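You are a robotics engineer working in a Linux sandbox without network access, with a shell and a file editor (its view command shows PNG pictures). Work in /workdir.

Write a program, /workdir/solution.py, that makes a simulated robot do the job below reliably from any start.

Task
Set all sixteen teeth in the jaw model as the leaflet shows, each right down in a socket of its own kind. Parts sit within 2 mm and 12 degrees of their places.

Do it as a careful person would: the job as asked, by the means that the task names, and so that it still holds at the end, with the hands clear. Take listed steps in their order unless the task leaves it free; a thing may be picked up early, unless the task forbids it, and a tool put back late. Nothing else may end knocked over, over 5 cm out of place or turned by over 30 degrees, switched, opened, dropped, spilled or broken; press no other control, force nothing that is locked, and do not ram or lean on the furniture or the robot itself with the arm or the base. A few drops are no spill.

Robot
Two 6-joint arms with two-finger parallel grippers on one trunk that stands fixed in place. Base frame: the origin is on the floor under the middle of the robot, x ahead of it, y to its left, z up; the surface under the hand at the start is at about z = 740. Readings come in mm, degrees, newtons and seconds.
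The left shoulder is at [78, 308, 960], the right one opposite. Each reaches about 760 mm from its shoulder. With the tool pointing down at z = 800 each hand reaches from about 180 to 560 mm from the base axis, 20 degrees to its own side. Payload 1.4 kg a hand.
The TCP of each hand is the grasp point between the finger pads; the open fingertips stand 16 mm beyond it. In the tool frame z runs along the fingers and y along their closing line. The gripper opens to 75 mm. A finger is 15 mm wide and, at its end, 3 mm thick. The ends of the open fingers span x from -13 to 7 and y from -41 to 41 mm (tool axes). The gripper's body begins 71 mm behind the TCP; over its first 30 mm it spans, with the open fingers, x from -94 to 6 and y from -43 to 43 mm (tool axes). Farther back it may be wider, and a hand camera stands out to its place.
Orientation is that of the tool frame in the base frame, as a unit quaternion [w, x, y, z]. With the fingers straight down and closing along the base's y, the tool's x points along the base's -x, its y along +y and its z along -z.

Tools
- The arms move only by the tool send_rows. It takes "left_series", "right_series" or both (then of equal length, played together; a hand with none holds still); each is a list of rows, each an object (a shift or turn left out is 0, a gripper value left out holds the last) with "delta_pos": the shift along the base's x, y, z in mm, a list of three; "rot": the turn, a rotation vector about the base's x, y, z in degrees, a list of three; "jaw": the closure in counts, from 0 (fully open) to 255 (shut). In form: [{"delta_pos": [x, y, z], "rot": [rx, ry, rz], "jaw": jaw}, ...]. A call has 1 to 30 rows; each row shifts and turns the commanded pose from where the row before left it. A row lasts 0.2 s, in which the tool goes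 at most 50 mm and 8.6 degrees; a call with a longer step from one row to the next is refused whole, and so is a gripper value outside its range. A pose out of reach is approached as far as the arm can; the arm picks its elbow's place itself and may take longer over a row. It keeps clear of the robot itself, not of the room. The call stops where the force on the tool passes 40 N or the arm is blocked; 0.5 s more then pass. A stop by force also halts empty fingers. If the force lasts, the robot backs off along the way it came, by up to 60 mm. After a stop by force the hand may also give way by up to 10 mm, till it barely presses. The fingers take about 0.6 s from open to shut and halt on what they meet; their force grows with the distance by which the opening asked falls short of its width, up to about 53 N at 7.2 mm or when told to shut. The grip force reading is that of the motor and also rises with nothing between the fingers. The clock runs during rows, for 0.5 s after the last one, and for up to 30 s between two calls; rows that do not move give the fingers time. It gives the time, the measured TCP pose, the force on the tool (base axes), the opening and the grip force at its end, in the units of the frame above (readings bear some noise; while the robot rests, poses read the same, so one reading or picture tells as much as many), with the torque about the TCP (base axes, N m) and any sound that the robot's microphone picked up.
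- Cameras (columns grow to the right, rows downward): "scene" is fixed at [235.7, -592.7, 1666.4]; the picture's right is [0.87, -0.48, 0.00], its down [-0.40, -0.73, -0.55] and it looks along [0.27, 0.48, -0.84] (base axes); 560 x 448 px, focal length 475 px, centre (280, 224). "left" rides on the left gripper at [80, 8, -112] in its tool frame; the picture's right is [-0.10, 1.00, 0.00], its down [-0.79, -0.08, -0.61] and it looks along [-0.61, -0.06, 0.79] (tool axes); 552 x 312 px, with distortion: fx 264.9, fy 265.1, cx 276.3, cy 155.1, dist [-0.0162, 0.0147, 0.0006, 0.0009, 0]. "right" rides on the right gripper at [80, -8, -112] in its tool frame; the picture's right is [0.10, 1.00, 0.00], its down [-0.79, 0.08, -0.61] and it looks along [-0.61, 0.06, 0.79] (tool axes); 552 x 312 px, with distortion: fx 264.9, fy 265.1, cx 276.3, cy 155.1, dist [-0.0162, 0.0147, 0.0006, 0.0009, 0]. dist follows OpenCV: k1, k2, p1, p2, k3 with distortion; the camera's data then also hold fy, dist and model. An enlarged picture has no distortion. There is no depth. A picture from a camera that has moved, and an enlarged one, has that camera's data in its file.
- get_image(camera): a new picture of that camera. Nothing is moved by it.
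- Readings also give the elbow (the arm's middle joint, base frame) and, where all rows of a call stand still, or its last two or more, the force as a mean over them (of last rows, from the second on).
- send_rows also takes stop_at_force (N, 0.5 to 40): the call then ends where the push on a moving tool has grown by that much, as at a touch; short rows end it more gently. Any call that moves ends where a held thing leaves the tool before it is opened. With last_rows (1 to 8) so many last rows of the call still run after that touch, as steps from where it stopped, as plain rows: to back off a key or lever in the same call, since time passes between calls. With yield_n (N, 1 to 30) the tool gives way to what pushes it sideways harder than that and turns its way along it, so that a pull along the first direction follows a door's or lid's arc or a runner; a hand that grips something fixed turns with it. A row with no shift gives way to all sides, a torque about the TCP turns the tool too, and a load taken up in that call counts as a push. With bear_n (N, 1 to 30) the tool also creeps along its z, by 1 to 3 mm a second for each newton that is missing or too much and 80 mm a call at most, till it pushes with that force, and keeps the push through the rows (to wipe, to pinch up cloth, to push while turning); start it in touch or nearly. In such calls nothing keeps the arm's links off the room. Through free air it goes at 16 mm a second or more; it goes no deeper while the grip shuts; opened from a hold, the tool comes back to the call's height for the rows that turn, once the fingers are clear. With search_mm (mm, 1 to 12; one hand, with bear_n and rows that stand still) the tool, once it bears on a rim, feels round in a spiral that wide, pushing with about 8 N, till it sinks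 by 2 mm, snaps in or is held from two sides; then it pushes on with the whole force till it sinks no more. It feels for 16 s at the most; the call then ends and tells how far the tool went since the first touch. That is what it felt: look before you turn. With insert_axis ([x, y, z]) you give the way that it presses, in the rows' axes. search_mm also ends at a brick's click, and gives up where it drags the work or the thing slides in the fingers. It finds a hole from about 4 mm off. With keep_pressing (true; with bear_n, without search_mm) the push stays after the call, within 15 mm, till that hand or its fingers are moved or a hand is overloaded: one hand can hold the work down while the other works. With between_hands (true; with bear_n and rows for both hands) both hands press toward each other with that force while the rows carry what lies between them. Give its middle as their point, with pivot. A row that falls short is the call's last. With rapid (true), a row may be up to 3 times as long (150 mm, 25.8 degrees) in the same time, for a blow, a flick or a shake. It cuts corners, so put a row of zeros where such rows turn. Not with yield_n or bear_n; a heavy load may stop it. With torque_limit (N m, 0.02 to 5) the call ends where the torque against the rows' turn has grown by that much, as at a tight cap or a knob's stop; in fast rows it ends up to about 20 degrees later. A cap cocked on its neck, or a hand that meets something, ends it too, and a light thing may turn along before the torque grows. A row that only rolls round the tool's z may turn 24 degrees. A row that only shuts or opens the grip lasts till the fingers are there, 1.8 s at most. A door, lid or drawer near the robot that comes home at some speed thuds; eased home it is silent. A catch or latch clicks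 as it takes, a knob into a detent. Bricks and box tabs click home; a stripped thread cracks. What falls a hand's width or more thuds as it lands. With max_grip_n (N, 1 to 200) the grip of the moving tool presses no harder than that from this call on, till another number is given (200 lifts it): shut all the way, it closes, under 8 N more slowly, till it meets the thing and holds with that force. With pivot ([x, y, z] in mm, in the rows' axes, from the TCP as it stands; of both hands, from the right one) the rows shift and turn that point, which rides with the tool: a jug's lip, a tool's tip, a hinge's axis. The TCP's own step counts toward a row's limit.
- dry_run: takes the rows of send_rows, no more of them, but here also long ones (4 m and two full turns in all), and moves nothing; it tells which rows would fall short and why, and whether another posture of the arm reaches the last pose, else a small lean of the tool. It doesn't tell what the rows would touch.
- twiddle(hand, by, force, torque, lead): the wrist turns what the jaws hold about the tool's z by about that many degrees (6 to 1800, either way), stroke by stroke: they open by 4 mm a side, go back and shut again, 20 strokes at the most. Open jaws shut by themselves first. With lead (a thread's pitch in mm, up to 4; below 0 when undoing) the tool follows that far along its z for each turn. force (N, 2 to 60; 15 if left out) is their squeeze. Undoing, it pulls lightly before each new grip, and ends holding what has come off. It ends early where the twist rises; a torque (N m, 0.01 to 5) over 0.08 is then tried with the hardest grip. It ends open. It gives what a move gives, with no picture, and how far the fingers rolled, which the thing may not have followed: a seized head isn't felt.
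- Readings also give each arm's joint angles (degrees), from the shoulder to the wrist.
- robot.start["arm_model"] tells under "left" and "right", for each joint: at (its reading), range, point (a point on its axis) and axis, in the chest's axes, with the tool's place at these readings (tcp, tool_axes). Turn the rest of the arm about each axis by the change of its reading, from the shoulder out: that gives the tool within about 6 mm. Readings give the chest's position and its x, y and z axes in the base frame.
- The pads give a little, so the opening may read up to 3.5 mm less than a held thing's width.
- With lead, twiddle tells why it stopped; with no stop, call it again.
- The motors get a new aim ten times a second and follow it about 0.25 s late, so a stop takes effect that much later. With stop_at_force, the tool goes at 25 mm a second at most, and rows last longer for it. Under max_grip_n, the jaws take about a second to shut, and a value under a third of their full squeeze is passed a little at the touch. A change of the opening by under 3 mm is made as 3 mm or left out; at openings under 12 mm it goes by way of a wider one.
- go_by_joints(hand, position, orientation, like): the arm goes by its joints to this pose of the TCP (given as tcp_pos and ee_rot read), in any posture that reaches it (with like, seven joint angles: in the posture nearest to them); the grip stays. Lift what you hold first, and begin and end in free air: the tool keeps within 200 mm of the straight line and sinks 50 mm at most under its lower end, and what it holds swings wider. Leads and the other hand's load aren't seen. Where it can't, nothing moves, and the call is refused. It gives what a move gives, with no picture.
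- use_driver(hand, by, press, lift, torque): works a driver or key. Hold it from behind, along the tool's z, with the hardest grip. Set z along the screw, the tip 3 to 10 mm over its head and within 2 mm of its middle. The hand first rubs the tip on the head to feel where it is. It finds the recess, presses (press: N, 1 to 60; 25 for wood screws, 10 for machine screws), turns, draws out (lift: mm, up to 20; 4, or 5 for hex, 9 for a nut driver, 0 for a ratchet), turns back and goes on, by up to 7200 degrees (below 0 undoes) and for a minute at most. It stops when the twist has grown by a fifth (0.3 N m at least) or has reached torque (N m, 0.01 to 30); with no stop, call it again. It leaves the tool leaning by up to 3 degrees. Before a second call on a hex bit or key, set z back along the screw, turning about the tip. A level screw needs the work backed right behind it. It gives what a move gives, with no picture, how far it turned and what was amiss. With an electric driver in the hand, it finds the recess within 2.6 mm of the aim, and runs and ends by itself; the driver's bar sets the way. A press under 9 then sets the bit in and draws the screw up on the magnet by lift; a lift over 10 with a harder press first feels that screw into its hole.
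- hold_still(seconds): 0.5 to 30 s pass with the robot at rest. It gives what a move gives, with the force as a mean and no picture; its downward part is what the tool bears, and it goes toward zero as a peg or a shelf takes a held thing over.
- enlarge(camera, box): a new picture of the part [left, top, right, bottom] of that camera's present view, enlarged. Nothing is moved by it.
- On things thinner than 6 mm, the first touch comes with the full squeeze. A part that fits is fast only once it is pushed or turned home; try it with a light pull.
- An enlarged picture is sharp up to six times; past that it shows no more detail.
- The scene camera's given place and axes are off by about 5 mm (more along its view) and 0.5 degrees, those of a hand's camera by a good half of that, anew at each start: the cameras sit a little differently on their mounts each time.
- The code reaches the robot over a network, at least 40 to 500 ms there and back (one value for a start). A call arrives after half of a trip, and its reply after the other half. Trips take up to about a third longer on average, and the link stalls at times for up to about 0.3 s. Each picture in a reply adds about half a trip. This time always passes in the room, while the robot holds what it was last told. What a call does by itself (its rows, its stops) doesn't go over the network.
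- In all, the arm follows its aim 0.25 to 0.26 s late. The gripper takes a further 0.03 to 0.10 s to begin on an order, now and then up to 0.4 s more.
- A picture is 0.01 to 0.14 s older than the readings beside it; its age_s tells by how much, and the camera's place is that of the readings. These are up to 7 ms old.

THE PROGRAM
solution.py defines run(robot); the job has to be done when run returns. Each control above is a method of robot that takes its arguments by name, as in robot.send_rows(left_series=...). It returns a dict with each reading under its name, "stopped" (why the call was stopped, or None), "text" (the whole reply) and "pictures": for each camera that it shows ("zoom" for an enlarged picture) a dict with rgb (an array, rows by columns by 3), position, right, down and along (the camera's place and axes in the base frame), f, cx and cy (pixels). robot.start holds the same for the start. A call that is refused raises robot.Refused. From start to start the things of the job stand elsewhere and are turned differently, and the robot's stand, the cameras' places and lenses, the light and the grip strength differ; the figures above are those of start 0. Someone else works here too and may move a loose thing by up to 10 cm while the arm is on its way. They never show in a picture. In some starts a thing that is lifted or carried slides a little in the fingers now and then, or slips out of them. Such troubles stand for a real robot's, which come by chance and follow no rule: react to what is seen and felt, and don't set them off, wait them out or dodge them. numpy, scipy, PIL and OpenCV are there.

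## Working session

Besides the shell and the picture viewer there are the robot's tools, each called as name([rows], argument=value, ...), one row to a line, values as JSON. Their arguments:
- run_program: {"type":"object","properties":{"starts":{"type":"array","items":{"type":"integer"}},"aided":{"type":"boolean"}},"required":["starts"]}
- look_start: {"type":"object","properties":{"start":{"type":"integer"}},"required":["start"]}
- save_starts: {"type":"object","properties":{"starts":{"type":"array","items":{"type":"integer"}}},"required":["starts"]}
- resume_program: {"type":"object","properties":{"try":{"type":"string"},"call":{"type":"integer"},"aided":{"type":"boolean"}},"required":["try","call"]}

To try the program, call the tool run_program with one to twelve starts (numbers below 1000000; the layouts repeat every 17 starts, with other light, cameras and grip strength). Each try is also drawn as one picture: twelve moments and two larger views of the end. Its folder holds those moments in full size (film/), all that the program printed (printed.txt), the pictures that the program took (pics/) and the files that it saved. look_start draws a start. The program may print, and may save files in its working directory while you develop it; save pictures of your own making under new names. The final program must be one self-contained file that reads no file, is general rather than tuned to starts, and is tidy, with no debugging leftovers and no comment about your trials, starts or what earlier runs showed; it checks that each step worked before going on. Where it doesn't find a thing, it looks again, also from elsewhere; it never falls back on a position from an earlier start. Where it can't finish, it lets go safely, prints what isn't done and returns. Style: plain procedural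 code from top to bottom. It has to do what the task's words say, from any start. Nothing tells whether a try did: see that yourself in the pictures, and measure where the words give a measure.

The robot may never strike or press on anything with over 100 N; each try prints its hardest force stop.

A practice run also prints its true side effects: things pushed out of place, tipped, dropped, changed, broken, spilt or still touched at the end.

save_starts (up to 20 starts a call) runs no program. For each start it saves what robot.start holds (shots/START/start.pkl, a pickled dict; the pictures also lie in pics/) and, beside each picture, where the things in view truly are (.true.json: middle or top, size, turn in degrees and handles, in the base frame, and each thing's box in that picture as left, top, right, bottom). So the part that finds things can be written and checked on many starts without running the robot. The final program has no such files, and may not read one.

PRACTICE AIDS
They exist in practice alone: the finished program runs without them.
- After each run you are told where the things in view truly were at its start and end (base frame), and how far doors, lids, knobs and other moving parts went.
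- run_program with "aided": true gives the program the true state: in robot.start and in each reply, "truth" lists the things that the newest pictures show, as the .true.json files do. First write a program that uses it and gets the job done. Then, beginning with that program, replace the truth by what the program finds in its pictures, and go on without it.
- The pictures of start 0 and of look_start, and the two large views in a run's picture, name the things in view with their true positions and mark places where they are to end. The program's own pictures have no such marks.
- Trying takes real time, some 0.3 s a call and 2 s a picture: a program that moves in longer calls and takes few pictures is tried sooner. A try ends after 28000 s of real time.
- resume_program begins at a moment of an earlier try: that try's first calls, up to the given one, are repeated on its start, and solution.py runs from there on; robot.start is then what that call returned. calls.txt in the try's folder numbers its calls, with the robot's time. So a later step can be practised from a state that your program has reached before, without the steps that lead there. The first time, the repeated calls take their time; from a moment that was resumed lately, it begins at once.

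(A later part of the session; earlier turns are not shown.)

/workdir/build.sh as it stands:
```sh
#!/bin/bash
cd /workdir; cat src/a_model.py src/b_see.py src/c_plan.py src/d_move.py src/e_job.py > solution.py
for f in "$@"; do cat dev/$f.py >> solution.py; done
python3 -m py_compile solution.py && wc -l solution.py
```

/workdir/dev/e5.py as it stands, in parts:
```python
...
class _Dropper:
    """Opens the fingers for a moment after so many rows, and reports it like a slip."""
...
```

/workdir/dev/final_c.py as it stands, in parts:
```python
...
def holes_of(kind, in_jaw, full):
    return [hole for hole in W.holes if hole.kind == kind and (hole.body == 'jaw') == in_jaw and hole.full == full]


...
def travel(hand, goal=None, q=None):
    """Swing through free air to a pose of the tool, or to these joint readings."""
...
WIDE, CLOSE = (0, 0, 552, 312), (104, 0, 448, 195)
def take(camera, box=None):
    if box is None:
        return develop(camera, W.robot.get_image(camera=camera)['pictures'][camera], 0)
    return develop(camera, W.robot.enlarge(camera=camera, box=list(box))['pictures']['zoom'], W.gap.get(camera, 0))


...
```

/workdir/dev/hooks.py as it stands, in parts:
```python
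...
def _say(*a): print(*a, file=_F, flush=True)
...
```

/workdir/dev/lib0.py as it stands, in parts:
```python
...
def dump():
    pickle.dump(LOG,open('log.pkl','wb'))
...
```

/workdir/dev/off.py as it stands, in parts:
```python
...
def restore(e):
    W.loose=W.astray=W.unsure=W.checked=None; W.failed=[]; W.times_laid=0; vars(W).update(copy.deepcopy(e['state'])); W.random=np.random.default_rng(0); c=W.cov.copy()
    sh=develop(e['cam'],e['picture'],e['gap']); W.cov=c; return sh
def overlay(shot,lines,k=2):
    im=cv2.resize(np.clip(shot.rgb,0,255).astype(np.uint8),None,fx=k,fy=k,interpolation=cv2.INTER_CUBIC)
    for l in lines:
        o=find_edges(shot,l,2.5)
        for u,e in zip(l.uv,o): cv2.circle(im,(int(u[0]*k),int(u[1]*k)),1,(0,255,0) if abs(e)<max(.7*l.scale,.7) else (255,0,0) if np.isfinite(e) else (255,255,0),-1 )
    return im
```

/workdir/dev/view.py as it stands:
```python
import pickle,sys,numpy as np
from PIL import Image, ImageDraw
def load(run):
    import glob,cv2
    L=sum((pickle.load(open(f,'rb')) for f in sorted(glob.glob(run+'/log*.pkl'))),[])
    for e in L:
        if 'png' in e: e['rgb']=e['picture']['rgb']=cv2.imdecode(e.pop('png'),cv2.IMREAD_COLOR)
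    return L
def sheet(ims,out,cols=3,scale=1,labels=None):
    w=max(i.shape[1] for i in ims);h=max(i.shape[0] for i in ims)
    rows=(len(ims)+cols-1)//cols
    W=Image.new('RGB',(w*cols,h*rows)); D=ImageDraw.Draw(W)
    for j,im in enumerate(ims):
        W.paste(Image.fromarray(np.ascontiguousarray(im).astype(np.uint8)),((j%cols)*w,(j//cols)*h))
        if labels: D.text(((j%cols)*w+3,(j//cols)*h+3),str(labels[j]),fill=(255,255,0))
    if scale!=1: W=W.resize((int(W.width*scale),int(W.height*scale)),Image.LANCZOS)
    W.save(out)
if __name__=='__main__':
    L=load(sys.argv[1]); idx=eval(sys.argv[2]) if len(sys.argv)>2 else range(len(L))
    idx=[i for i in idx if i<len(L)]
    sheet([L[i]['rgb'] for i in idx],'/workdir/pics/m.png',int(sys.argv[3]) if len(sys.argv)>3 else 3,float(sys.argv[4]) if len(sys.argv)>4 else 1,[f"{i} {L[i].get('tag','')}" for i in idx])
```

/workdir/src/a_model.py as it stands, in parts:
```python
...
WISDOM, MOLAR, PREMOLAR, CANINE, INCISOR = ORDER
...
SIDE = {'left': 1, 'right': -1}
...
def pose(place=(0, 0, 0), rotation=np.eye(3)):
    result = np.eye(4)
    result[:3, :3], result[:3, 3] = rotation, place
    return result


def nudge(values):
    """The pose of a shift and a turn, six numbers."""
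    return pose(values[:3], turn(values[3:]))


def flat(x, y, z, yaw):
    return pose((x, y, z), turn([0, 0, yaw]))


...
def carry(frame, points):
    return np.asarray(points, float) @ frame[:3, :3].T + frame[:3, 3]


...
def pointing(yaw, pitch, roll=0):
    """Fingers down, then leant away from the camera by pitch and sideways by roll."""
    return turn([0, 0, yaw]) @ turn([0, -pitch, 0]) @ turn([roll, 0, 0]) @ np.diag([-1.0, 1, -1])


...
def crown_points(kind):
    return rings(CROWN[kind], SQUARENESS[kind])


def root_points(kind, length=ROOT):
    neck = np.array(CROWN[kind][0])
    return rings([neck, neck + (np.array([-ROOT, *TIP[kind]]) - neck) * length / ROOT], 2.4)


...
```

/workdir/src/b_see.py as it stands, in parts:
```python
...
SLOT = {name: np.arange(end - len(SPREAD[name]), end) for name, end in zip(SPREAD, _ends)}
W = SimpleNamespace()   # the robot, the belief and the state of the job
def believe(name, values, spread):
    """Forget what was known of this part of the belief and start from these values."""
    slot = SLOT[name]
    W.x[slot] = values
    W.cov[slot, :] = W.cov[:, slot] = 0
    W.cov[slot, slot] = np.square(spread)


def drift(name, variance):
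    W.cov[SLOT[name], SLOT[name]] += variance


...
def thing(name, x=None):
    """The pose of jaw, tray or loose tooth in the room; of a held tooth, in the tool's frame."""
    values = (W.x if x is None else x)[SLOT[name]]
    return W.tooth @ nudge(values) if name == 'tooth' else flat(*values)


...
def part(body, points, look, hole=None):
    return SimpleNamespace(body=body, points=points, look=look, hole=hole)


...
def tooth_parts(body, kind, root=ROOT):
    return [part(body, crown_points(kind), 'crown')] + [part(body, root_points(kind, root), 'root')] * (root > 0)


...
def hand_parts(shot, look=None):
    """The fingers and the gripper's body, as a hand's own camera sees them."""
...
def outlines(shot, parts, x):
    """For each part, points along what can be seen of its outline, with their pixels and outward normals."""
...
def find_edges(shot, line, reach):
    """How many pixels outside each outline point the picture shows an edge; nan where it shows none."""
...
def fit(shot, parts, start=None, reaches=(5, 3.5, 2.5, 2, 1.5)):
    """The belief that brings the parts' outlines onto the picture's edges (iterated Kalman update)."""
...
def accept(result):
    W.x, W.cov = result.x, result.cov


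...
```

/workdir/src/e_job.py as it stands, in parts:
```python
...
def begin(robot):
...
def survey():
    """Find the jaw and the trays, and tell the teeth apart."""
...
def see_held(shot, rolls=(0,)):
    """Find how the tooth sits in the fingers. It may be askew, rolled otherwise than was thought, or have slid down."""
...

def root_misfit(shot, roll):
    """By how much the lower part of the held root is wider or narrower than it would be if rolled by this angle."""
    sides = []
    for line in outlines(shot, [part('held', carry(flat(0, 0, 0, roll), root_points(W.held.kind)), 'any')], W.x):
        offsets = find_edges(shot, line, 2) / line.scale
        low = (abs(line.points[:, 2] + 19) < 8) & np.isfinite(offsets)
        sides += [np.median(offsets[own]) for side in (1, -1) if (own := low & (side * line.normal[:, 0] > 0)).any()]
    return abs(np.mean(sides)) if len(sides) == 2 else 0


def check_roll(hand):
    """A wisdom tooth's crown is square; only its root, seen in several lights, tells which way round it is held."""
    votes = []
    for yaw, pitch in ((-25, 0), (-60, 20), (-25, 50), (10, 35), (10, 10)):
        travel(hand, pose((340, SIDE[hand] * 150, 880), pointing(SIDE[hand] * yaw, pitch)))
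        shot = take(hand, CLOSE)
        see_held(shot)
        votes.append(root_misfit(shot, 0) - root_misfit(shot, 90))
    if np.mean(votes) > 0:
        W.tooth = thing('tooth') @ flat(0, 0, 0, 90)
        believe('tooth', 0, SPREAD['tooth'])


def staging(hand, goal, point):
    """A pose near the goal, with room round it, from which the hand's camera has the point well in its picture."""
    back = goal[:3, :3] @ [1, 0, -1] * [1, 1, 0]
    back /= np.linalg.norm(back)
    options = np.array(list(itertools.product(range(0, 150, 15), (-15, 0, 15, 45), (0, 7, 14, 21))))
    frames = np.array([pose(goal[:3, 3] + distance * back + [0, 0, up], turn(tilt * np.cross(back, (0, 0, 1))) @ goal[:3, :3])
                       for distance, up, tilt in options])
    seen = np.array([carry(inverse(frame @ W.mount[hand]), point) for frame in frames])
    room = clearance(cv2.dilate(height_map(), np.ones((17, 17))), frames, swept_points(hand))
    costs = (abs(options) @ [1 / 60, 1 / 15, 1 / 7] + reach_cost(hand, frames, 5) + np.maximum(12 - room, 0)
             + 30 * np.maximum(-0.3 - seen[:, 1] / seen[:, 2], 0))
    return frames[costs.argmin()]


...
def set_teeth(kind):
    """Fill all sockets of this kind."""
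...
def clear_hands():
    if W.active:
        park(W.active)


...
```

run_program(starts=[8505,8512,6803,3410])

```text
start 8505: the program ran to its end; ended at 507 s after 296 calls; force stops 0; side effects: none; picture: runs/037_start8505/film.png
truly, at the start (base frame, mm): incisor tooth middle [496.0, -308.0, 776.0], turned -81.0 degrees; incisor tooth middle [521.0, 378.0, 776.0], turned -63.0 degrees; incisor tooth middle [606.0, 355.0, 776.0], turned -63.0 degrees; incisor tooth middle [552.0, -241.0, 776.0], turned -81.0 degrees; canine tooth middle [554.0, 459.0, 778.0], turned -63.0 degrees; canine tooth middle [505.0, -365.0, 778.0], turned -81.0 degrees; premolar tooth middle [547.0, 326.0, 774.0], turned -63.0 degrees; premolar tooth middle [478.0, -194.0, 774.0], turned -81.0 degrees; premolar tooth middle [561.0, -298.0, 774.0], turned -81.0 degrees; premolar tooth middle [632.0, 303.0, 774.0], turned -63.0 degrees; molar tooth middle [495.0, 429.0, 773.0], turned -63.0 degrees; molar tooth middle [570.0, -355.0, 773.0], turned -81.0 degrees; molar tooth middle [487.0, -251.0, 773.0], turned -81.0 degrees; molar tooth middle [580.0, 407.0, 773.0], turned -63.0 degrees; wisdom tooth middle [543.0, -183.0, 772.0], turned -81.0 degrees; wisdom tooth middle [573.0, 274.0, 772.0], turned -63.0 degrees
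truly, at the end (base frame, mm): incisor tooth middle [496.0, -308.0, 776.0], turned -81.0 degrees; incisor tooth middle [521.0, 378.0, 776.0], turned -63.0 degrees; incisor tooth middle [606.0, 355.0, 776.0], turned -63.0 degrees; incisor tooth middle [552.0, -241.0, 776.0], turned -81.0 degrees; canine tooth middle [554.0, 459.0, 778.0], turned -63.0 degrees; canine tooth middle [505.0, -365.0, 778.0], turned -81.0 degrees; premolar tooth middle [547.0, 326.0, 774.0], turned -63.0 degrees; premolar tooth middle [478.0, -194.0, 774.0], turned -81.0 degrees; premolar tooth middle [561.0, -298.0, 774.0], turned -81.0 degrees; premolar tooth middle [632.0, 303.0, 774.0], turned -63.0 degrees; molar tooth middle [495.0, 429.0, 773.0], turned -63.0 degrees; molar tooth middle [570.0, -355.0, 773.0], turned -81.0 degrees; molar tooth middle [487.0, -251.0, 773.0], turned -81.0 degrees; molar tooth middle [580.0, 407.0, 773.0], turned -63.0 degrees; wisdom tooth middle [543.0, -183.0, 772.0], turned -81.0 degrees; wisdom tooth middle [573.0, 274.0, 772.0], turned -64.0 degrees
[1, 1, 1, 1, 1, 1, 1, 1]

start 8512: the program ran to its end; ended at 605 s after 288 calls; force stops 0; side effects: none; picture: runs/037_start8512/film.png
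truly, at the start (base frame, mm): incisor tooth middle [430.0, -304.0, 776.0], turned -105.0 degrees; incisor tooth middle [514.0, 291.0, 776.0], turned -94.0 degrees; incisor tooth middle [576.0, 228.0, 776.0], turned -94.0 degrees; incisor tooth middle [508.0, -265.0, 776.0], turned -105.0 degrees; canine tooth middle [585.0, 344.0, 778.0], turned -94.0 degrees; canine tooth middle [415.0, -361.0, 778.0], turned -105.0 degrees; premolar tooth middle [510.0, 233.0, 774.0], turned -94.0 degrees; premolar tooth middle [459.0, -192.0, 774.0], turned -105.0 degrees; premolar tooth middle [494.0, -321.0, 774.0], turned -105.0 degrees; premolar tooth middle [572.0, 170.0, 774.0], turned -94.0 degrees; molar tooth middle [519.0, 349.0, 773.0], turned -94.0 degrees; molar tooth middle [479.0, -377.0, 773.0], turned -105.0 degrees; molar tooth middle [444.0, -248.0, 773.0], turned -105.0 degrees; molar tooth middle [580.0, 286.0, 773.0], turned -94.0 degrees; wisdom tooth middle [523.0, -209.0, 772.0], turned -105.0 degrees; wisdom tooth middle [506.0, 175.0, 772.0], turned -94.0 degrees
truly, at the end (base frame, mm): incisor tooth middle [430.0, -304.0, 776.0], turned -105.0 degrees; incisor tooth middle [514.0, 291.0, 776.0], turned -94.0 degrees; incisor tooth middle [576.0, 228.0, 776.0], turned -94.0 degrees; incisor tooth middle [508.0, -265.0, 776.0], turned -105.0 degrees; canine tooth middle [585.0, 344.0, 778.0], turned -94.0 degrees; canine tooth middle [415.0, -361.0, 778.0], turned -105.0 degrees; premolar tooth middle [510.0, 233.0, 774.0], turned -94.0 degrees; premolar tooth middle [459.0, -192.0, 774.0], turned -105.0 degrees; premolar tooth middle [494.0, -321.0, 774.0], turned -105.0 degrees; premolar tooth middle [572.0, 170.0, 774.0], turned -94.0 degrees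; molar tooth middle [519.0, 349.0, 773.0], turned -94.0 degrees; molar tooth middle [479.0, -377.0, 773.0], turned -105.0 degrees; molar tooth middle [444.0, -248.0, 773.0], turned -105.0 degrees; molar tooth middle [580.0, 286.0, 773.0], turned -94.0 degrees; wisdom tooth middle [523.0, -209.0, 772.0], turned -105.0 degrees; wisdom tooth middle [506.0, 175.0, 772.0], turned -96.0 degrees
[1, 1, 1, 1, 1, 1, 1, 1]

start 6803: the program ran to its end; ended at 548 s after 301 calls; force stops 0; side effects: none; picture: runs/037_start6803/film.png
truly, at the start (base frame, mm): incisor tooth middle [341.0, -401.0, 776.0], turned -116.0 degrees; incisor tooth middle [545.0, 179.0, 776.0], turned -72.0 degrees; incisor tooth middle [625.0, 143.0, 776.0], turned -72.0 degrees; incisor tooth middle [426.0, -378.0, 776.0], turned -116.0 degrees; canine tooth middle [590.0, 254.0, 778.0], turned -72.0 degrees; canine tooth middle [316.0, -453.0, 778.0], turned -116.0 degrees; premolar tooth middle [563.0, 123.0, 774.0], turned -72.0 degrees; premolar tooth middle [392.0, -297.0, 774.0], turned -116.0 degrees; premolar tooth middle [401.0, -430.0, 774.0], turned -116.0 degrees; premolar tooth middle [643.0, 88.0, 774.0], turned -72.0 degrees; molar tooth middle [527.0, 234.0, 773.0], turned -72.0 degrees; molar tooth middle [375.0, -482.0, 773.0], turned -116.0 degrees; molar tooth middle [367.0, -349.0, 773.0], turned -116.0 degrees; molar tooth middle [608.0, 199.0, 773.0], turned -72.0 degrees; wisdom tooth middle [452.0, -326.0, 772.0], turned -116.0 degrees; wisdom tooth middle [580.0, 68.0, 772.0], turned -72.0 degrees
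truly, at the end (base frame, mm): incisor tooth middle [341.0, -401.0, 776.0], turned -116.0 degrees; incisor tooth middle [545.0, 179.0, 776.0], turned -72.0 degrees; incisor tooth middle [625.0, 143.0, 776.0], turned -72.0 degrees; incisor tooth middle [426.0, -378.0, 776.0], turned -116.0 degrees; canine tooth middle [590.0, 254.0, 778.0], turned -72.0 degrees; canine tooth middle [316.0, -453.0, 778.0], turned -116.0 degrees; premolar tooth middle [563.0, 123.0, 774.0], turned -72.0 degrees; premolar tooth middle [392.0, -297.0, 774.0], turned -116.0 degrees; premolar tooth middle [401.0, -430.0, 774.0], turned -116.0 degrees; premolar tooth middle [643.0, 88.0, 774.0], turned -72.0 degrees; molar tooth middle [527.0, 234.0, 773.0], turned -72.0 degrees; molar tooth middle [375.0, -482.0, 773.0], turned -116.0 degrees; molar tooth middle [367.0, -349.0, 773.0], turned -116.0 degrees; molar tooth middle [608.0, 199.0, 773.0], turned -72.0 degrees; wisdom tooth middle [452.0, -326.0, 772.0], turned -116.0 degrees; wisdom tooth middle [580.0, 68.0, 772.0], turned -72.0 degrees
[1, 1, 1, 1, 1, 1, 1, 1]

start 3410: the program ran to its end; ended at 521 s after 296 calls; force stops 0; side effects: none; picture: runs/037_start3410/film.png
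truly, at the start (base frame, mm): incisor tooth middle [467.0, -342.0, 776.0], turned -122.0 degrees; incisor tooth middle [524.0, 291.0, 776.0], turned -85.0 degrees; incisor tooth middle [595.0, 239.0, 776.0], turned -85.0 degrees; incisor tooth middle [554.0, -328.0, 776.0], turned -122.0 degrees; canine tooth middle [585.0, 355.0, 778.0], turned -85.0 degrees; canine tooth middle [437.0, -391.0, 778.0], turned -122.0 degrees; premolar tooth middle [529.0, 234.0, 774.0], turned -85.0 degrees; premolar tooth middle [529.0, -243.0, 774.0], turned -122.0 degrees; premolar tooth middle [523.0, -377.0, 774.0], turned -122.0 degrees; premolar tooth middle [600.0, 181.0, 774.0], turned -85.0 degrees; molar tooth middle [520.0, 349.0, 773.0], turned -85.0 degrees; molar tooth middle [492.0, -426.0, 773.0], turned -122.0 degrees; molar tooth middle [498.0, -293.0, 773.0], turned -122.0 degrees; molar tooth middle [590.0, 297.0, 773.0], turned -85.0 degrees; wisdom tooth middle [585.0, -279.0, 772.0], turned -122.0 degrees; wisdom tooth middle [534.0, 176.0, 772.0], turned -85.0 degrees
truly, at the end (base frame, mm): incisor tooth middle [467.0, -342.0, 776.0], turned -122.0 degrees; incisor tooth middle [524.0, 291.0, 776.0], turned -85.0 degrees; incisor tooth middle [595.0, 239.0, 776.0], turned -85.0 degrees; incisor tooth middle [554.0, -328.0, 776.0], turned -122.0 degrees; canine tooth middle [585.0, 355.0, 778.0], turned -85.0 degrees; canine tooth middle [437.0, -391.0, 778.0], turned -122.0 degrees; premolar tooth middle [529.0, 234.0, 774.0], turned -85.0 degrees; premolar tooth middle [529.0, -243.0, 774.0], turned -122.0 degrees; premolar tooth middle [523.0, -377.0, 774.0], turned -122.0 degrees; premolar tooth middle [600.0, 181.0, 774.0], turned -85.0 degrees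; molar tooth middle [520.0, 349.0, 773.0], turned -85.0 degrees; molar tooth middle [492.0, -426.0, 773.0], turned -122.0 degrees; molar tooth middle [498.0, -293.0, 773.0], turned -122.0 degrees; molar tooth middle [590.0, 297.0, 773.0], turned -85.0 degrees; wisdom tooth middle [585.0, -279.0, 772.0], turned -122.0 degrees; wisdom tooth middle [534.0, 176.0, 772.0], turned -85.0 degrees
[1, 1, 1, 1, 1, 1, 1, 1]
```

```bash
cd /workdir; ./build.sh; grep -h "LABEL\|STOP\|TEXT" runs/037_*/trace.txt | cut -c1-100
```

```text
1521 solution.py
LABEL left 1 0 True 60 [0.65 0.6  0.6  0.55 0.65] 26
LABEL left 0 1 True 33 [0.6  0.5  0.45 0.55 0.55] 36
LABEL left 1 0 True 30 [ 0.05  0.45  0.45 -0.4  -0.05] 46
LABEL left 0 1 True 24 [0.5  0.55 0.58 0.58 0.47] 56
LABEL right 1 0 True 54 [0.65 0.7  0.52 0.7  0.65] 66
LABEL right 0 1 True 30 [0.6  0.45 0.5  0.55 0.63] 76
LABEL right 1 0 True 27 [0.3  0.43 0.4  0.15 0.25] 86
LABEL right 0 1 True 39 [0.62 0.47 0.57 0.43 0.6 ] 96
LABEL left 1 1 True 57 [ 0.62 -0.25  0.    0.3   0.15] 26
LABEL left 0 0 True 30 [0.35 0.15 0.35 0.55 0.4 ] 36
LABEL left 1 0 True 39 [0.3  0.62 0.52 0.23 0.4 ] 48
LABEL left 0 0 True 33 [0.3  0.15 0.3  0.45 0.4 ] 58
LABEL right 1 0 True 21 [ 0.18  0.35  0.12  0.65 -0.  ] 68
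LABEL right 0 1 True 42 [0.45 0.3  0.3  0.3  0.57] 78
LABEL right 1 0 True 36 [0.4  0.57 0.33 0.2  0.3 ] 88
LABEL right 0 0 True 30 [0.5  0.17 0.25 0.38 0.47] 98
LABEL left 1 1 True 51 [-0.42 -0.2   0.17  0.15  0.4 ] 26
LABEL left 0 1 True 39 [0.57 0.4  0.43 0.62 0.6 ] 36
LABEL left 1 0 True 48 [0.55 0.6  0.6  0.5  0.45] 46
LABEL left 0 0 True 21 [0.55 0.28 0.48 0.5  0.5 ] 56
LABEL right 1 0 True 66 [0.65 0.65 0.67 0.65 0.68] 66
LABEL right 0 1 True 33 [0.6  0.45 0.2  0.65 0.6 ] 76
LABEL right 1 1 True 21 [0.43 0.45 0.55 0.37 0.22] 86
LABEL right 0 1 True 30 [0.6  0.55 0.1  0.6  0.55] 96
LABEL left 1 1 True 60 [-0.15  0.55  0.45  0.3   0.45] 26
LABEL left 0 1 True 39 [0.55 0.25 0.37 0.6  0.6 ] 36
LABEL left 1 1 True 57 [0.55 0.6  0.63 0.65 0.6 ] 46
LABEL left 0 0 True 39 [0.4  0.15 0.15 0.63 0.58] 56
LABEL right 1 0 True 42 [0.3  0.58 0.53 0.28 0.3 ] 66
LABEL right 0 0 True 24 [0.5  0.25 0.4  0.45 0.47] 76
LABEL right 1 0 True 66 [0.62 0.62 0.65 0.6  0.62] 86
LABEL right 0 0 True 39 [0.53 0.3  0.05 0.6  0.6 ] 96
```

```bash
cd /workdir; cat > dev/e16.py <<'E'

def experiment(robot):
    """Wisdom teeth only, each dropped once."""
    rng = np.random.default_rng(int(abs(robot.start['left_tcp_pos'][0] * 1000 + robot.start['right_tcp_pos'][1] * 77)))
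    global pick
    inner, done = pick, set()
    def pick(move):
        n = len(holes_of(WISDOM, True, False))
        if n not in done:
            done.add(n); _DROP['rows'] = int(rng.integers(7, 24)); _say('WILL DROP after', _DROP['rows'])
        else: _DROP['rows'] = None
        return inner(move)
    begin(_Dropper(robot)); survey(); print(set_teeth(WISDOM)); clear_hands()
E
./build.sh hooks e5 e16
```

```text
1645 solution.py
```

run_program(starts=[8501,8507,8515,6808,3414])

```text
start 8501: the program ran to its end; ended at 371 s after 183 calls; force stops 0; side effects: none; picture: runs/038_start8501/film.png
truly, at the start (base frame, mm): incisor tooth middle [447.0, -360.0, 776.0], turned -84.0 degrees; incisor tooth middle [459.0, 334.0, 776.0], turned -121.0 degrees; incisor tooth middle [485.0, 250.0, 776.0], turned -121.0 degrees; incisor tooth middle [507.0, -296.0, 776.0], turned -84.0 degrees; canine tooth middle [545.0, 349.0, 778.0], turned -121.0 degrees; canine tooth middle [452.0, -418.0, 778.0], turned -84.0 degrees; premolar tooth middle [428.0, 284.0, 774.0], turned -121.0 degrees; premolar tooth middle [435.0, -245.0, 774.0], turned -84.0 degrees; premolar tooth middle [512.0, -354.0, 774.0], turned -84.0 degrees; premolar tooth middle [455.0, 200.0, 774.0], turned -121.0 degrees; molar tooth middle [489.0, 383.0, 773.0], turned -121.0 degrees; molar tooth middle [518.0, -411.0, 773.0], turned -84.0 degrees; molar tooth middle [441.0, -302.0, 773.0], turned -84.0 degrees; molar tooth middle [515.0, 299.0, 773.0], turned -121.0 degrees; wisdom tooth middle [501.0, -238.0, 772.0], turned -84.0 degrees; wisdom tooth middle [398.0, 235.0, 772.0], turned -121.0 degrees
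truly, at the end (base frame, mm): incisor tooth middle [447.0, -360.0, 776.0], turned -84.0 degrees; incisor tooth middle [459.0, 333.0, 776.0], turned -121.0 degrees; incisor tooth middle [486.0, 250.0, 776.0], turned -121.0 degrees; incisor tooth middle [507.0, -296.0, 776.0], turned -84.0 degrees; canine tooth middle [546.0, 349.0, 778.0], turned -121.0 degrees; canine tooth middle [452.0, -418.0, 778.0], turned -84.0 degrees; premolar tooth middle [429.0, 284.0, 774.0], turned -121.0 degrees; premolar tooth middle [435.0, -245.0, 774.0], turned -84.0 degrees; premolar tooth middle [512.0, -354.0, 774.0], turned -84.0 degrees; premolar tooth middle [455.0, 200.0, 774.0], turned -121.0 degrees; molar tooth middle [489.0, 383.0, 773.0], turned -121.0 degrees; molar tooth middle [518.0, -411.0, 773.0], turned -84.0 degrees; molar tooth middle [441.0, -302.0, 773.0], turned -84.0 degrees; molar tooth middle [516.0, 299.0, 773.0], turned -121.0 degrees; wisdom tooth middle [642.0, -117.0, 798.0], turned 161.0 degrees; wisdom tooth middle [657.0, 75.0, 798.0], turned -172.0 degrees
wisdom tooth: the tooth slipped from the fingers
wisdom tooth: the tooth slipped from the fingers
True

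start 8507: the program ran to its end; ended at 343 s after 183 calls; force stops 0; side effects: none; picture: runs/038_start8507/film.png
truly, at the start (base frame, mm): incisor tooth middle [438.0, -206.0, 776.0], turned -88.0 degrees; incisor tooth middle [424.0, 443.0, 776.0], turned -41.0 degrees; incisor tooth middle [511.0, 454.0, 776.0], turned -41.0 degrees; incisor tooth middle [503.0, -146.0, 776.0], turned -88.0 degrees; canine tooth middle [424.0, 531.0, 778.0], turned -41.0 degrees; canine tooth middle [440.0, -264.0, 778.0], turned -88.0 degrees; premolar tooth middle [467.0, 404.0, 774.0], turned -41.0 degrees; premolar tooth middle [435.0, -90.0, 774.0], turned -88.0 degrees; premolar tooth middle [504.0, -204.0, 774.0], turned -88.0 degrees; premolar tooth middle [555.0, 416.0, 774.0], turned -41.0 degrees; molar tooth middle [380.0, 481.0, 773.0], turned -41.0 degrees; molar tooth middle [506.0, -262.0, 773.0], turned -88.0 degrees; molar tooth middle [437.0, -148.0, 773.0], turned -88.0 degrees; molar tooth middle [467.0, 492.0, 773.0], turned -41.0 degrees; wisdom tooth middle [501.0, -88.0, 772.0], turned -88.0 degrees; wisdom tooth middle [511.0, 366.0, 772.0], turned -41.0 degrees
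truly, at the end (base frame, mm): incisor tooth middle [438.0, -206.0, 776.0], turned -88.0 degrees; incisor tooth middle [424.0, 443.0, 776.0], turned -41.0 degrees; incisor tooth middle [511.0, 454.0, 776.0], turned -41.0 degrees; incisor tooth middle [503.0, -146.0, 776.0], turned -88.0 degrees; canine tooth middle [424.0, 531.0, 778.0], turned -41.0 degrees; canine tooth middle [440.0, -264.0, 778.0], turned -88.0 degrees; premolar tooth middle [467.0, 404.0, 774.0], turned -41.0 degrees; premolar tooth middle [435.0, -90.0, 774.0], turned -88.0 degrees; premolar tooth middle [504.0, -204.0, 774.0], turned -88.0 degrees; premolar tooth middle [555.0, 416.0, 774.0], turned -41.0 degrees; molar tooth middle [380.0, 481.0, 773.0], turned -41.0 degrees; molar tooth middle [506.0, -262.0, 773.0], turned -88.0 degrees; molar tooth middle [437.0, -148.0, 773.0], turned -88.0 degrees; molar tooth middle [467.0, 492.0, 773.0], turned -41.0 degrees; wisdom tooth middle [609.0, 252.0, 798.0], turned 26.0 degrees; wisdom tooth middle [653.0, 65.0, 798.0], turned 1.0 degrees
wisdom tooth: the tooth slipped from the fingers
wisdom tooth: the tooth slipped from the fingers
True

start 8515: the program ran to its end; ended at 380 s after 207 calls; force stops 0; side effects: none; picture: runs/038_start8515/film.png
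truly, at the start (base frame, mm): incisor tooth middle [536.0, -325.0, 776.0], turned -103.0 degrees; incisor tooth middle [507.0, 329.0, 776.0], turned -103.0 degrees; incisor tooth middle [558.0, 258.0, 776.0], turned -103.0 degrees; incisor tooth middle [614.0, -283.0, 776.0], turned -103.0 degrees; canine tooth middle [584.0, 371.0, 778.0], turned -103.0 degrees; canine tooth middle [523.0, -381.0, 778.0], turned -103.0 degrees; premolar tooth middle [494.0, 273.0, 774.0], turned -103.0 degrees; premolar tooth middle [563.0, -212.0, 774.0], turned -103.0 degrees; premolar tooth middle [601.0, -340.0, 774.0], turned -103.0 degrees; premolar tooth middle [546.0, 202.0, 774.0], turned -103.0 degrees; molar tooth middle [520.0, 386.0, 773.0], turned -103.0 degrees; molar tooth middle [588.0, -396.0, 773.0], turned -103.0 degrees; molar tooth middle [550.0, -268.0, 773.0], turned -103.0 degrees; molar tooth middle [571.0, 315.0, 773.0], turned -103.0 degrees; wisdom tooth middle [627.0, -227.0, 772.0], turned -103.0 degrees; wisdom tooth middle [481.0, 216.0, 772.0], turned -103.0 degrees
truly, at the end (base frame, mm): incisor tooth middle [536.0, -325.0, 776.0], turned -103.0 degrees; incisor tooth middle [507.0, 329.0, 776.0], turned -103.0 degrees; incisor tooth middle [558.0, 258.0, 776.0], turned -103.0 degrees; incisor tooth middle [614.0, -283.0, 776.0], turned -103.0 degrees; canine tooth middle [584.0, 371.0, 778.0], turned -103.0 degrees; canine tooth middle [523.0, -381.0, 778.0], turned -103.0 degrees; premolar tooth middle [494.0, 273.0, 774.0], turned -103.0 degrees; premolar tooth middle [563.0, -212.0, 774.0], turned -103.0 degrees; premolar tooth middle [601.0, -340.0, 774.0], turned -103.0 degrees; premolar tooth middle [546.0, 202.0, 774.0], turned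 -103.0 degrees; molar tooth middle [520.0, 386.0, 773.0], turned -103.0 degrees; molar tooth middle [588.0, -396.0, 773.0], turned -103.0 degrees; molar tooth middle [550.0, -268.0, 773.0], turned -103.0 degrees; molar tooth middle [571.0, 315.0, 773.0], turned -103.0 degrees; wisdom tooth middle [656.0, -103.0, 798.0], turned 165.0 degrees; wisdom tooth middle [664.0, 89.0, 799.0], turned 100.0 degrees
wisdom tooth: the tooth slipped from the fingers
wisdom tooth: the tooth slipped from the fingers
True

start 6808: the program ran to its end; ended at 335 s after 155 calls; force stops 0; side effects: none; picture: runs/038_start6808/film.png
truly, at the start (base frame, mm): incisor tooth middle [323.0, -346.0, 776.0], turned -101.0 degrees; incisor tooth middle [458.0, 281.0, 776.0], turned -102.0 degrees; incisor tooth middle [510.0, 210.0, 776.0], turned -102.0 degrees; incisor tooth middle [398.0, -301.0, 776.0], turned -101.0 degrees; canine tooth middle [534.0, 324.0, 778.0], turned -102.0 degrees; canine tooth middle [312.0, -403.0, 778.0], turned -101.0 degrees; premolar tooth middle [445.0, 224.0, 774.0], turned -102.0 degrees; premolar tooth middle [344.0, -232.0, 774.0], turned -101.0 degrees; premolar tooth middle [388.0, -358.0, 774.0], turned -101.0 degrees; premolar tooth middle [498.0, 153.0, 774.0], turned -102.0 degrees; molar tooth middle [470.0, 337.0, 773.0], turned -102.0 degrees; molar tooth middle [377.0, -415.0, 773.0], turned -101.0 degrees; molar tooth middle [334.0, -289.0, 773.0], turned -101.0 degrees; molar tooth middle [522.0, 267.0, 773.0], turned -102.0 degrees; wisdom tooth middle [409.0, -244.0, 772.0], turned -101.0 degrees; wisdom tooth middle [433.0, 167.0, 772.0], turned -102.0 degrees
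truly, at the end (base frame, mm): incisor tooth middle [323.0, -346.0, 776.0], turned -101.0 degrees; incisor tooth middle [458.0, 281.0, 776.0], turned -102.0 degrees; incisor tooth middle [510.0, 210.0, 776.0], turned -102.0 degrees; incisor tooth middle [398.0, -301.0, 776.0], turned -101.0 degrees; canine tooth middle [534.0, 324.0, 778.0], turned -102.0 degrees; canine tooth middle [312.0, -403.0, 778.0], turned -101.0 degrees; premolar tooth middle [445.0, 224.0, 774.0], turned -102.0 degrees; premolar tooth middle [344.0, -232.0, 774.0], turned -101.0 degrees; premolar tooth middle [388.0, -358.0, 774.0], turned -101.0 degrees; premolar tooth middle [498.0, 153.0, 774.0], turned -102.0 degrees; molar tooth middle [470.0, 337.0, 773.0], turned -102.0 degrees; molar tooth middle [377.0, -415.0, 773.0], turned -101.0 degrees; molar tooth middle [334.0, -289.0, 773.0], turned -101.0 degrees; molar tooth middle [522.0, 267.0, 773.0], turned -102.0 degrees; wisdom tooth middle [629.0, -182.0, 798.0], turned -22.0 degrees; wisdom tooth middle [660.0, 8.0, 798.0], turned 3.0 degrees
wisdom tooth: the tooth slipped from the fingers
wisdom tooth: the tooth slipped from the fingers
True

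start 3414: the program ran to its end; ended at 426 s after 239 calls; force stops 0; side effects: none; picture: runs/038_start3414/film.png
truly, at the start (base frame, mm): incisor tooth middle [432.0, -387.0, 776.0], turned -124.0 degrees; incisor tooth middle [548.0, 217.0, 776.0], turned -83.0 degrees; incisor tooth middle [620.0, 167.0, 776.0], turned -83.0 degrees; incisor tooth middle [519.0, -376.0, 776.0], turned -124.0 degrees; canine tooth middle [607.0, 282.0, 778.0], turned -83.0 degrees; canine tooth middle [399.0, -435.0, 778.0], turned -124.0 degrees; premolar tooth middle [555.0, 160.0, 774.0], turned -83.0 degrees; premolar tooth middle [497.0, -291.0, 774.0], turned -124.0 degrees; premolar tooth middle [486.0, -424.0, 774.0], turned -124.0 degrees; premolar tooth middle [627.0, 110.0, 774.0], turned -83.0 degrees; molar tooth middle [541.0, 275.0, 773.0], turned -83.0 degrees; molar tooth middle [454.0, -472.0, 773.0], turned -124.0 degrees; molar tooth middle [464.0, -339.0, 773.0], turned -124.0 degrees; molar tooth middle [613.0, 225.0, 773.0], turned -83.0 degrees; wisdom tooth middle [551.0, -328.0, 772.0], turned -124.0 degrees; wisdom tooth middle [561.0, 102.0, 772.0], turned -83.0 degrees
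truly, at the end (base frame, mm): incisor tooth middle [431.0, -387.0, 776.0], turned -124.0 degrees; incisor tooth middle [548.0, 217.0, 776.0], turned -83.0 degrees; incisor tooth middle [620.0, 167.0, 776.0], turned -83.0 degrees; incisor tooth middle [519.0, -376.0, 776.0], turned -124.0 degrees; canine tooth middle [607.0, 282.0, 778.0], turned -83.0 degrees; canine tooth middle [399.0, -435.0, 778.0], turned -124.0 degrees; premolar tooth middle [555.0, 159.0, 774.0], turned -83.0 degrees; premolar tooth middle [497.0, -291.0, 774.0], turned -124.0 degrees; premolar tooth middle [486.0, -424.0, 774.0], turned -124.0 degrees; premolar tooth middle [627.0, 110.0, 774.0], turned -83.0 degrees; molar tooth middle [541.0, 275.0, 773.0], turned -83.0 degrees; molar tooth middle [454.0, -472.0, 773.0], turned -124.0 degrees; molar tooth middle [464.0, -339.0, 773.0], turned -124.0 degrees; molar tooth middle [613.0, 225.0, 773.0], turned -83.0 degrees; wisdom tooth middle [673.0, -19.0, 798.0], turned 0.0 degrees; wisdom tooth middle [633.0, -207.0, 798.0], turned 155.0 degrees
wisdom tooth: the tooth slipped from the fingers
wisdom tooth: the tooth slipped from the fingers
wisdom tooth: the tooth slipped from the fingers
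True
```

```bash
cd /workdir; ./build.sh; for f in runs/038_*/trace.txt; do grep "^PICK" $f | sed 's/ grip.*//; s/PICK call [0-9]* t [0-9.]* //; s/:wis//g; s/(root 27.7)//' | tr '\n' ';'; echo; done
```

```text
1521 solution.py
right tray 1#19 -> jaw#15;right loose -> None;right loose -> jaw#15;right tray 2#28 -> jaw#7;left loose -> jaw#7;left tray 1#19 -> jaw#7;
right tray 2#28 -> jaw#15;right loose -> jaw#15;right tray 1#19 -> jaw#7;right loose -> jaw#7;
right tray 2#28 -> jaw#15;right tray 2#28 -> jaw#15;left tray 1#19 -> jaw#7;left loose -> None;left loose -> jaw#7;
left tray 2#28 -> jaw#7;right loose -> None;left loose -> jaw#7;left tray 1#19 -> jaw#15;left loose -> jaw#15;
left tray 2#27 -> jaw#7;left loose -> None;left loose -> jaw#7;right tray 1#20 -> jaw#15;right loose -> None;right loose -> jaw#15;
```

```bash
cd /workdir; cat > dev/t76.py <<'E'
exec(open('/workdir/dev/off.py').read())
import glob,re
ims=[]; CASES=[]
for run in sorted(glob.glob('runs/038_*')):
    L=load(run); idx=[i for i,e in enumerate(L) if e['tag']=='check_roll']
    groups=np.split(np.array(idx),np.nonzero(np.diff(idx)>1)[0]+1)
    for g in groups:
        if len(g)<5: continue
        v=[]
        for i in g:
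            sh=restore(L[i]); see_held(sh); v.append(root_misfit(sh,0)-root_misfit(sh,90)); t=thing('tooth')
            if run.endswith('8515') and len(ims)<5:
                Ls=outlines(sh,tooth_parts('held',WISDOM)+hand_parts(sh),W.x); ims.append(overlay(sh,Ls,2)[60:520,400:720])
        print(run[-4:],g[0],'believed axis',int(abs(t[1,0])>abs(t[1,1])),L[g[0]]['gap'],np.array(v),round(np.mean(v),2),t[:3,3],t[:3,2])
sheet(ims,'/workdir/pics/m.png',5,0.9)
E
python3 dev/t76.py
```

```text
3414 36 believed axis 1 25.5 [-0.2  -0.45 -0.05 -0.17 -0.05] -0.18 [ 8.38  0.26 18.74] [-0.71 -0.01 -0.71]
3414 58 believed axis 1 26.2 [-0.6  -0.6  -0.6  -0.55 -0.45] -0.56 [ 9.44 -0.35 16.77] [-0.85  0.03 -0.53]
3414 69 believed axis 0 26.0 [-0.3  -0.05 -0.25 -0.4  -0.45] -0.29 [ 5.93 -0.04 17.66] [-0.69  0.02 -0.72]
6808 29 believed axis 1 26.0 [-0.68 -0.68 -0.68 -0.63 -0.6 ] -0.65 [10.2  -0.02 14.73] [-0.92  0.01 -0.38]
6808 47 believed axis 1 27.2 [-0.5 -0.6 -0.6 -0.5 -0.6] -0.56 [11.77  0.78 13.6 ] [-0.92 -0.08 -0.38]
8501 29 believed axis 0 25.5 [-0.33 -0.05  0.35 -0.37 -0.3 ] -0.14 [ 6.06  0.   18.34] [-0.6 -0.  -0.8]
8501 53 believed axis 0 26.2 [-0.55 -0.23 -0.13 -0.55 -0.6 ] -0.41 [ 6.92 -0.38 19.83] [-0.77  0.01 -0.64]
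8507 36 believed axis 0 26.3 [-0.2  -0.   -0.4  -0.4  -0.55] -0.31 [ 6.89 -0.3  19.3 ] [-0.74  0.   -0.68]
8507 54 believed axis 0 25.9 [-0.15 -0.1  -0.2  -0.05 -0.48] -0.2 [ 6.21 -0.26 19.07] [-0.64  0.01 -0.77]
8515 37 believed axis 1 26.2 [-0.1  -0.2  -0.35  0.05  0.15] -0.09 [ 9.62 -0.04 18.05] [-0.89  0.01 -0.45]
8515 62 believed axis 0 25.9 [-0.2  -0.05  0.25 -0.18 -0.3 ] -0.1 [ 8.88  0.42 17.78] [-0.8   0.01 -0.6 ]
```

View /workdir/pics/m.png

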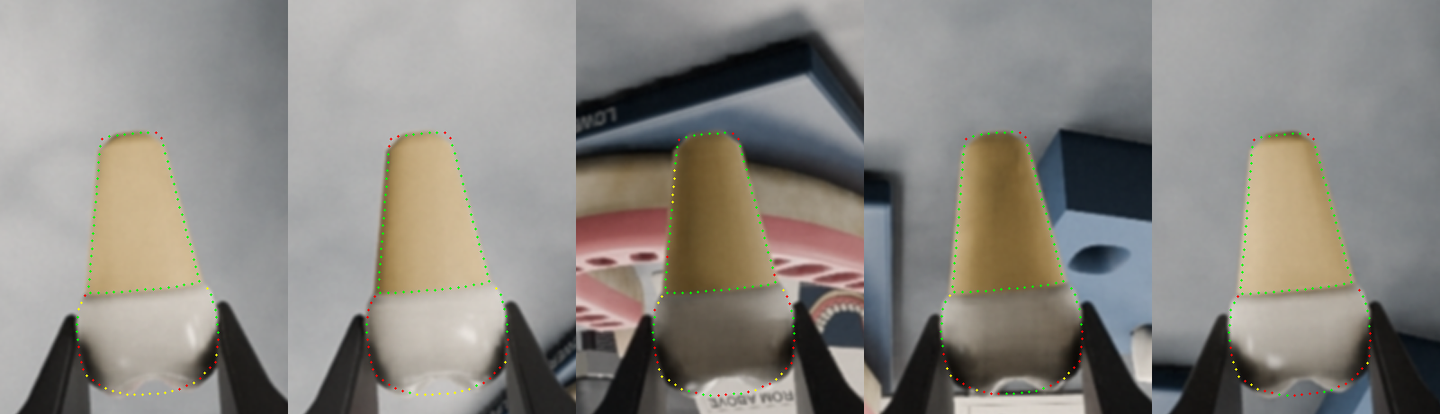

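```bash
cd /workdir; cat > dev/t77.py <<'E'
exec(open('/workdir/dev/off.py').read())
import glob,re
G=[]
for run in sorted(glob.glob('runs/037_*')+glob.glob('runs/038_*')):
    L=load(run); idx=[i for i,e in enumerate(L) if e['tag']=='check_roll']
    lab={int(l.split()[-1]):int(l.split()[2]) for l in open(run+'/trace.txt') if l.startswith('LABEL')}
    for g in np.split(np.array(idx),np.nonzero(np.diff(idx)>1)[0]+1):
        if len(g)<5: continue
        if lab: axis=lab[g[-1]]
        else:
            restore(L[g[0]]); t=thing('tooth'); axis=int(abs(t[1,0])>abs(t[1,1]))^int(run.endswith('8515') and g[0]==37)
        G.append((run[5:8]+run[-4:],int(g[0]),axis,[L[i] for i in [g[0]-1,*g]]))
pickle.dump(G,open('dev/rolls.pkl','wb'))
def excess(shot,x):
    line,=outlines(shot,[part('held',root_points(WISDOM),'any')],x)
    off=find_edges(shot,line,2)/line.scale; low=abs(line.points[:,2]+19)<8
    return np.mean([np.nanmedian(off[low&(line.normal[:,0]*s>0)]) for s in (1,-1)])
rng=np.random.default_rng(0); R=[]
for name,i,axis,E in G:
    shots=[restore(e) for e in E[::-1]][::-1]; T=thing('tooth')
    if abs(T[1,0])>abs(T[1,1]): T=T@flat(0,0,0,90)
    if name<'038': T=T@nudge(rng.normal(0,[1.5,.3,1.5,2,4,2]))
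    x0,c0=W.x.copy(),W.cov.copy(); out=np.zeros((2,2,6,4))
    for v,look in enumerate(('root','any')):
      for a in (0,1):
        W.x,W.cov=x0.copy(),c0.copy(); W.tooth=T@flat(0,0,0,90*a); believe('tooth',0,[3,1,3,4,7,4])
        for k,sh in enumerate(shots):
            parts=[part('held',crown_points(WISDOM),'crown'),part('held',root_points(WISDOM),look)]+hand_parts(sh)
            r=fit(sh,parts); accept(r)
            m=[np.nan_to_num(np.exp(-(find_edges(sh,l,2)/l.scale)**2/0.5)).mean() for l in r.lines]
            out[v,a,k]=excess(sh,r.x),m[0],m[-1],r.share
    R.append(out)
pickle.dump((np.array(R),np.array([g[2] for g in G]),[g[:2] for g in G]),open('dev/rolls2.pkl','wb'))
E
python3 dev/t77.py 2>&1 | tail -n 3; cat > dev/t78.py <<'E'
import pickle,numpy as np
np.set_printoptions(suppress=True,linewidth=170,precision=2)
R,A,N=pickle.load(open('dev/rolls2.pkl','rb'))
for v in (0,1):
    r=R[:,v]
    for name,f in (('abs',np.nanmean(abs(r[:,1,:,0])-abs(r[:,0,:,0]),1)),('signed',np.nanmean(r[:,1,:,0]+r[:,0,:,0],1)),('crown',(r[:,0,:,1]-r[:,1,:,1]).mean(1)),('root',(r[:,0,:,2]-r[:,1,:,2]).mean(1)),('share',(r[:,0,:,3]-r[:,1,:,3]).mean(1))):
        print(v,name,int(((f<0)!=A).sum()),np.sort(f[A==0])[[0,1,2,10,-1]],np.sort(f[A==1])[[0,10,-3,-2,-1]])
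E
python3 dev/t78.py
```

```text
/workdir/dev/t77.py:17: RuntimeWarning: All-NaN slice encountered
  return np.mean([np.nanmedian(off[low&(line.normal[:,0]*s>0)]) for s in (1,-1)])
0 abs 3 [-0.31  0.21  0.27  0.44  0.68] [-0.84 -0.52 -0.07  0.11  0.32]
0 signed 2 [-0.59 -0.31  0.21  0.45  0.7 ] [-1.43 -0.72 -0.36 -0.35 -0.35]
0 crown 14 [-0.1  -0.02 -0.02  0.02  0.09] [-0.47 -0.01  0.05  0.06  0.15]
0 root 6 [-0.01  0.04  0.12  0.25  0.48] [-0.5  -0.27  0.03  0.07  0.14]
0 share 2 [-0.05  0.04  0.05  0.09  0.19] [-0.33 -0.11 -0.04 -0.02  0.23]
1 abs 1 [-0.3   0.2   0.26  0.42  0.64] [-0.77 -0.58 -0.38 -0.3  -0.06]
1 signed 1 [-1.67  0.2   0.26  0.42  0.65] [-1.1  -0.71 -0.41 -0.38 -0.35]
1 crown 14 [-0.15 -0.02 -0.01  0.03  0.08] [-0.11 -0.01  0.04  0.05  0.17]
1 root 2 [-0.12  0.19  0.22  0.31  0.51] [-0.57 -0.45 -0.22 -0.21  0.13]
1 share 3 [-0.09 -0.06  0.02  0.1   0.23] [-0.35 -0.15 -0.04 -0.03  0.24]
```

```bash
cd /workdir; cat > /tmp/e.py <<'E'
s=open('/workdir/src/e_job.py').read()
a=s.index('def root_misfit('); b=s.index('def staging(')
s=s[:a]+'''def root_misfit(shot, roll):
    """Fit the held tooth as if rolled by this angle: by how much the lower part of its root is then too wide or narrow."""
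    parts = [part('held', carry(flat(0, 0, 0, roll), points), look)
             for points, look in ((crown_points(W.held.kind), 'crown'), (root_points(W.held.kind), 'any'))]
    sides = []
    for line in fit(shot, parts + hand_parts(shot), None, (3.5, 2.5, 2, 1.5, 1.5)).lines:
        offsets = find_edges(shot, line, 2) / line.scale
        low = (abs(line.points[:, 2] + 19) < 8) & np.isfinite(offsets)
        sides += [np.median(offsets[own]) for side in (1, -1) if (own := low & (side * line.normal[:, 0] > 0)).any()]
    return min(abs(np.mean(sides)), 1) if len(sides) == 2 else 1


def check_roll(hand):
    """A wisdom tooth's crown is square; only its root, seen in several lights, tells which way round it is held."""
    votes = []
    for yaw, pitch in ((-25, 0), (-60, 20), (-25, 50), (10, 35), (10, 10)):
        travel(hand, pose((340, SIDE[hand] * 150, 880), pointing(SIDE[hand] * yaw, pitch)))
        shot = take(hand, CLOSE)
        see_held(shot)
        drift('tooth', np.square([3, 1, 3, 4, 7, 4]))
        votes.append(root_misfit(shot, 0) - root_misfit(shot, 90))
    if np.mean(votes) > 0:
        W.tooth = thing('tooth') @ flat(0, 0, 0, 90)
    see_held(shot)


'''+s[b:]
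open('/workdir/src/e_job.py','w').write(s)
E
python3 /tmp/e.py; cat > dev/t79.py <<'E'
exec(open('/workdir/dev/off.py').read())
G=pickle.load(open('dev/rolls.pkl','rb')); rng=np.random.default_rng(int(sys.argv[1])); M=[]; wrong=int(sys.argv[1])%2
for name,i,axis,E in G:
    shots=[restore(e) for e in E[::-1]][::-1]; T=thing('tooth')
    if (abs(T[1,0])>abs(T[1,1]))!=(axis^wrong): T=T@flat(0,0,0,90)
    if name<'038': T=T@nudge(rng.normal(0,[1.5,.3,1.5,2,4,2]))
    W.tooth=T; see_held(shots[0],(0,0)); v=[]
    for sh in shots[1:]:
        see_held(sh); drift('tooth', np.square([3, 1, 3, 4, 7, 4])); v.append((root_misfit(sh,0)-root_misfit(sh,90))*(2*wrong-1))
    M.append(np.mean(v))
    if np.mean(v)<0.15: print(wrong,name,i,axis,np.array(v))
print(wrong,np.sort(M)[[0,1,2,3,5,10,20,-1]])
E
export OMP_NUM_THREADS=1 OPENBLAS_NUM_THREADS=1; python3 dev/t79.py 0 & python3 dev/t79.py 1; wait
```

```text
0 0388515 37 0 [-0.45 -0.1  -0.17  0.3   0.1 ]
0 [-0.07  0.24  0.24  0.29  0.33  0.42  0.51  0.76]
1 0378505 82 1 [ 0.2   0.28 -0.75  0.03  0.3 ]
1 0388515 37 0 [ 0.18 -0.1  -0.12  0.27  0.25]
1 [0.01 0.09 0.2  0.26 0.31 0.39 0.47 0.79]
```

```bash
cd /workdir; cat > dev/t80.py <<'E'
exec(open('/workdir/dev/off.py').read())
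L=load('runs/038_start8515')
for i in (23,36,37,41,42,43):
    sh=restore(L[i]); t=thing('tooth'); print(i,L[i]['tag'],L[i]['cam'],L[i]['gap'],t[:3,3],t[:3,0],t[:3,2],W.x[SLOT['left camera']][:3])
ims=[]
for i in (23,36,37):
    sh=restore(L[36 if i>23 else 23]); T=thing('tooth'); sh=restore(L[i]); W.tooth=T; believe('tooth',0,[1,1,1,1,1,1])
    r=fit(sh,tooth_parts('held',WISDOM)+hand_parts(sh)); print(r.share,r.x[SLOT['tooth']])
    ims.append(overlay(sh,r.lines+outlines(sh,hand_parts(sh,'finger'),r.x),2)[60:520,400:720])
sheet(ims,'/workdir/pics/m.png',3,1)
E
python3 dev/t80.py
```

```text
23 pick left 25.9 [ 8.15 -0.03 17.72] [ 0.71 -0.   -0.71] [-0.71  0.   -0.71] [-0.59 -1.9  -2.7 ]
36 pick left 26.2 [ 8.89  0.   17.15] [ 0.  1. -0.] [-0.89 -0.   -0.46] [-0.62 -2.15 -2.41]
37 check_roll left 26.2 [ 9.98  0.   18.13] [ 0.04  1.   -0.06] [-0.9   0.01 -0.44] [-0.59 -2.07 -2.55]
41 check_roll left 25.9 [ 9.81 -0.04 18.23] [ 0.04  1.   -0.06] [-0.89  0.01 -0.45] [-0.59 -2.05 -2.69]
42 track left 25.9 [ 9.62 -0.04 18.05] [ 0.04  1.   -0.06] [-0.89  0.01 -0.45] [-0.58 -2.05 -2.72]
43 track left 25.9 [ 9.7   0.23 18.07] [ 0.04  1.   -0.06] [-0.9   0.   -0.44] [-0.68 -2.14 -2.78]
0.5294117647058824 [-0.43  0.24  0.64  0.07  0.35  0.04]
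0.6764705882352942 [-0.09 -0.37 -1.14 -0.02  0.26  0.06]
0.6764705882352942 [-0.14 -0.08 -0.81 -0.22  0.14  0.11]
```

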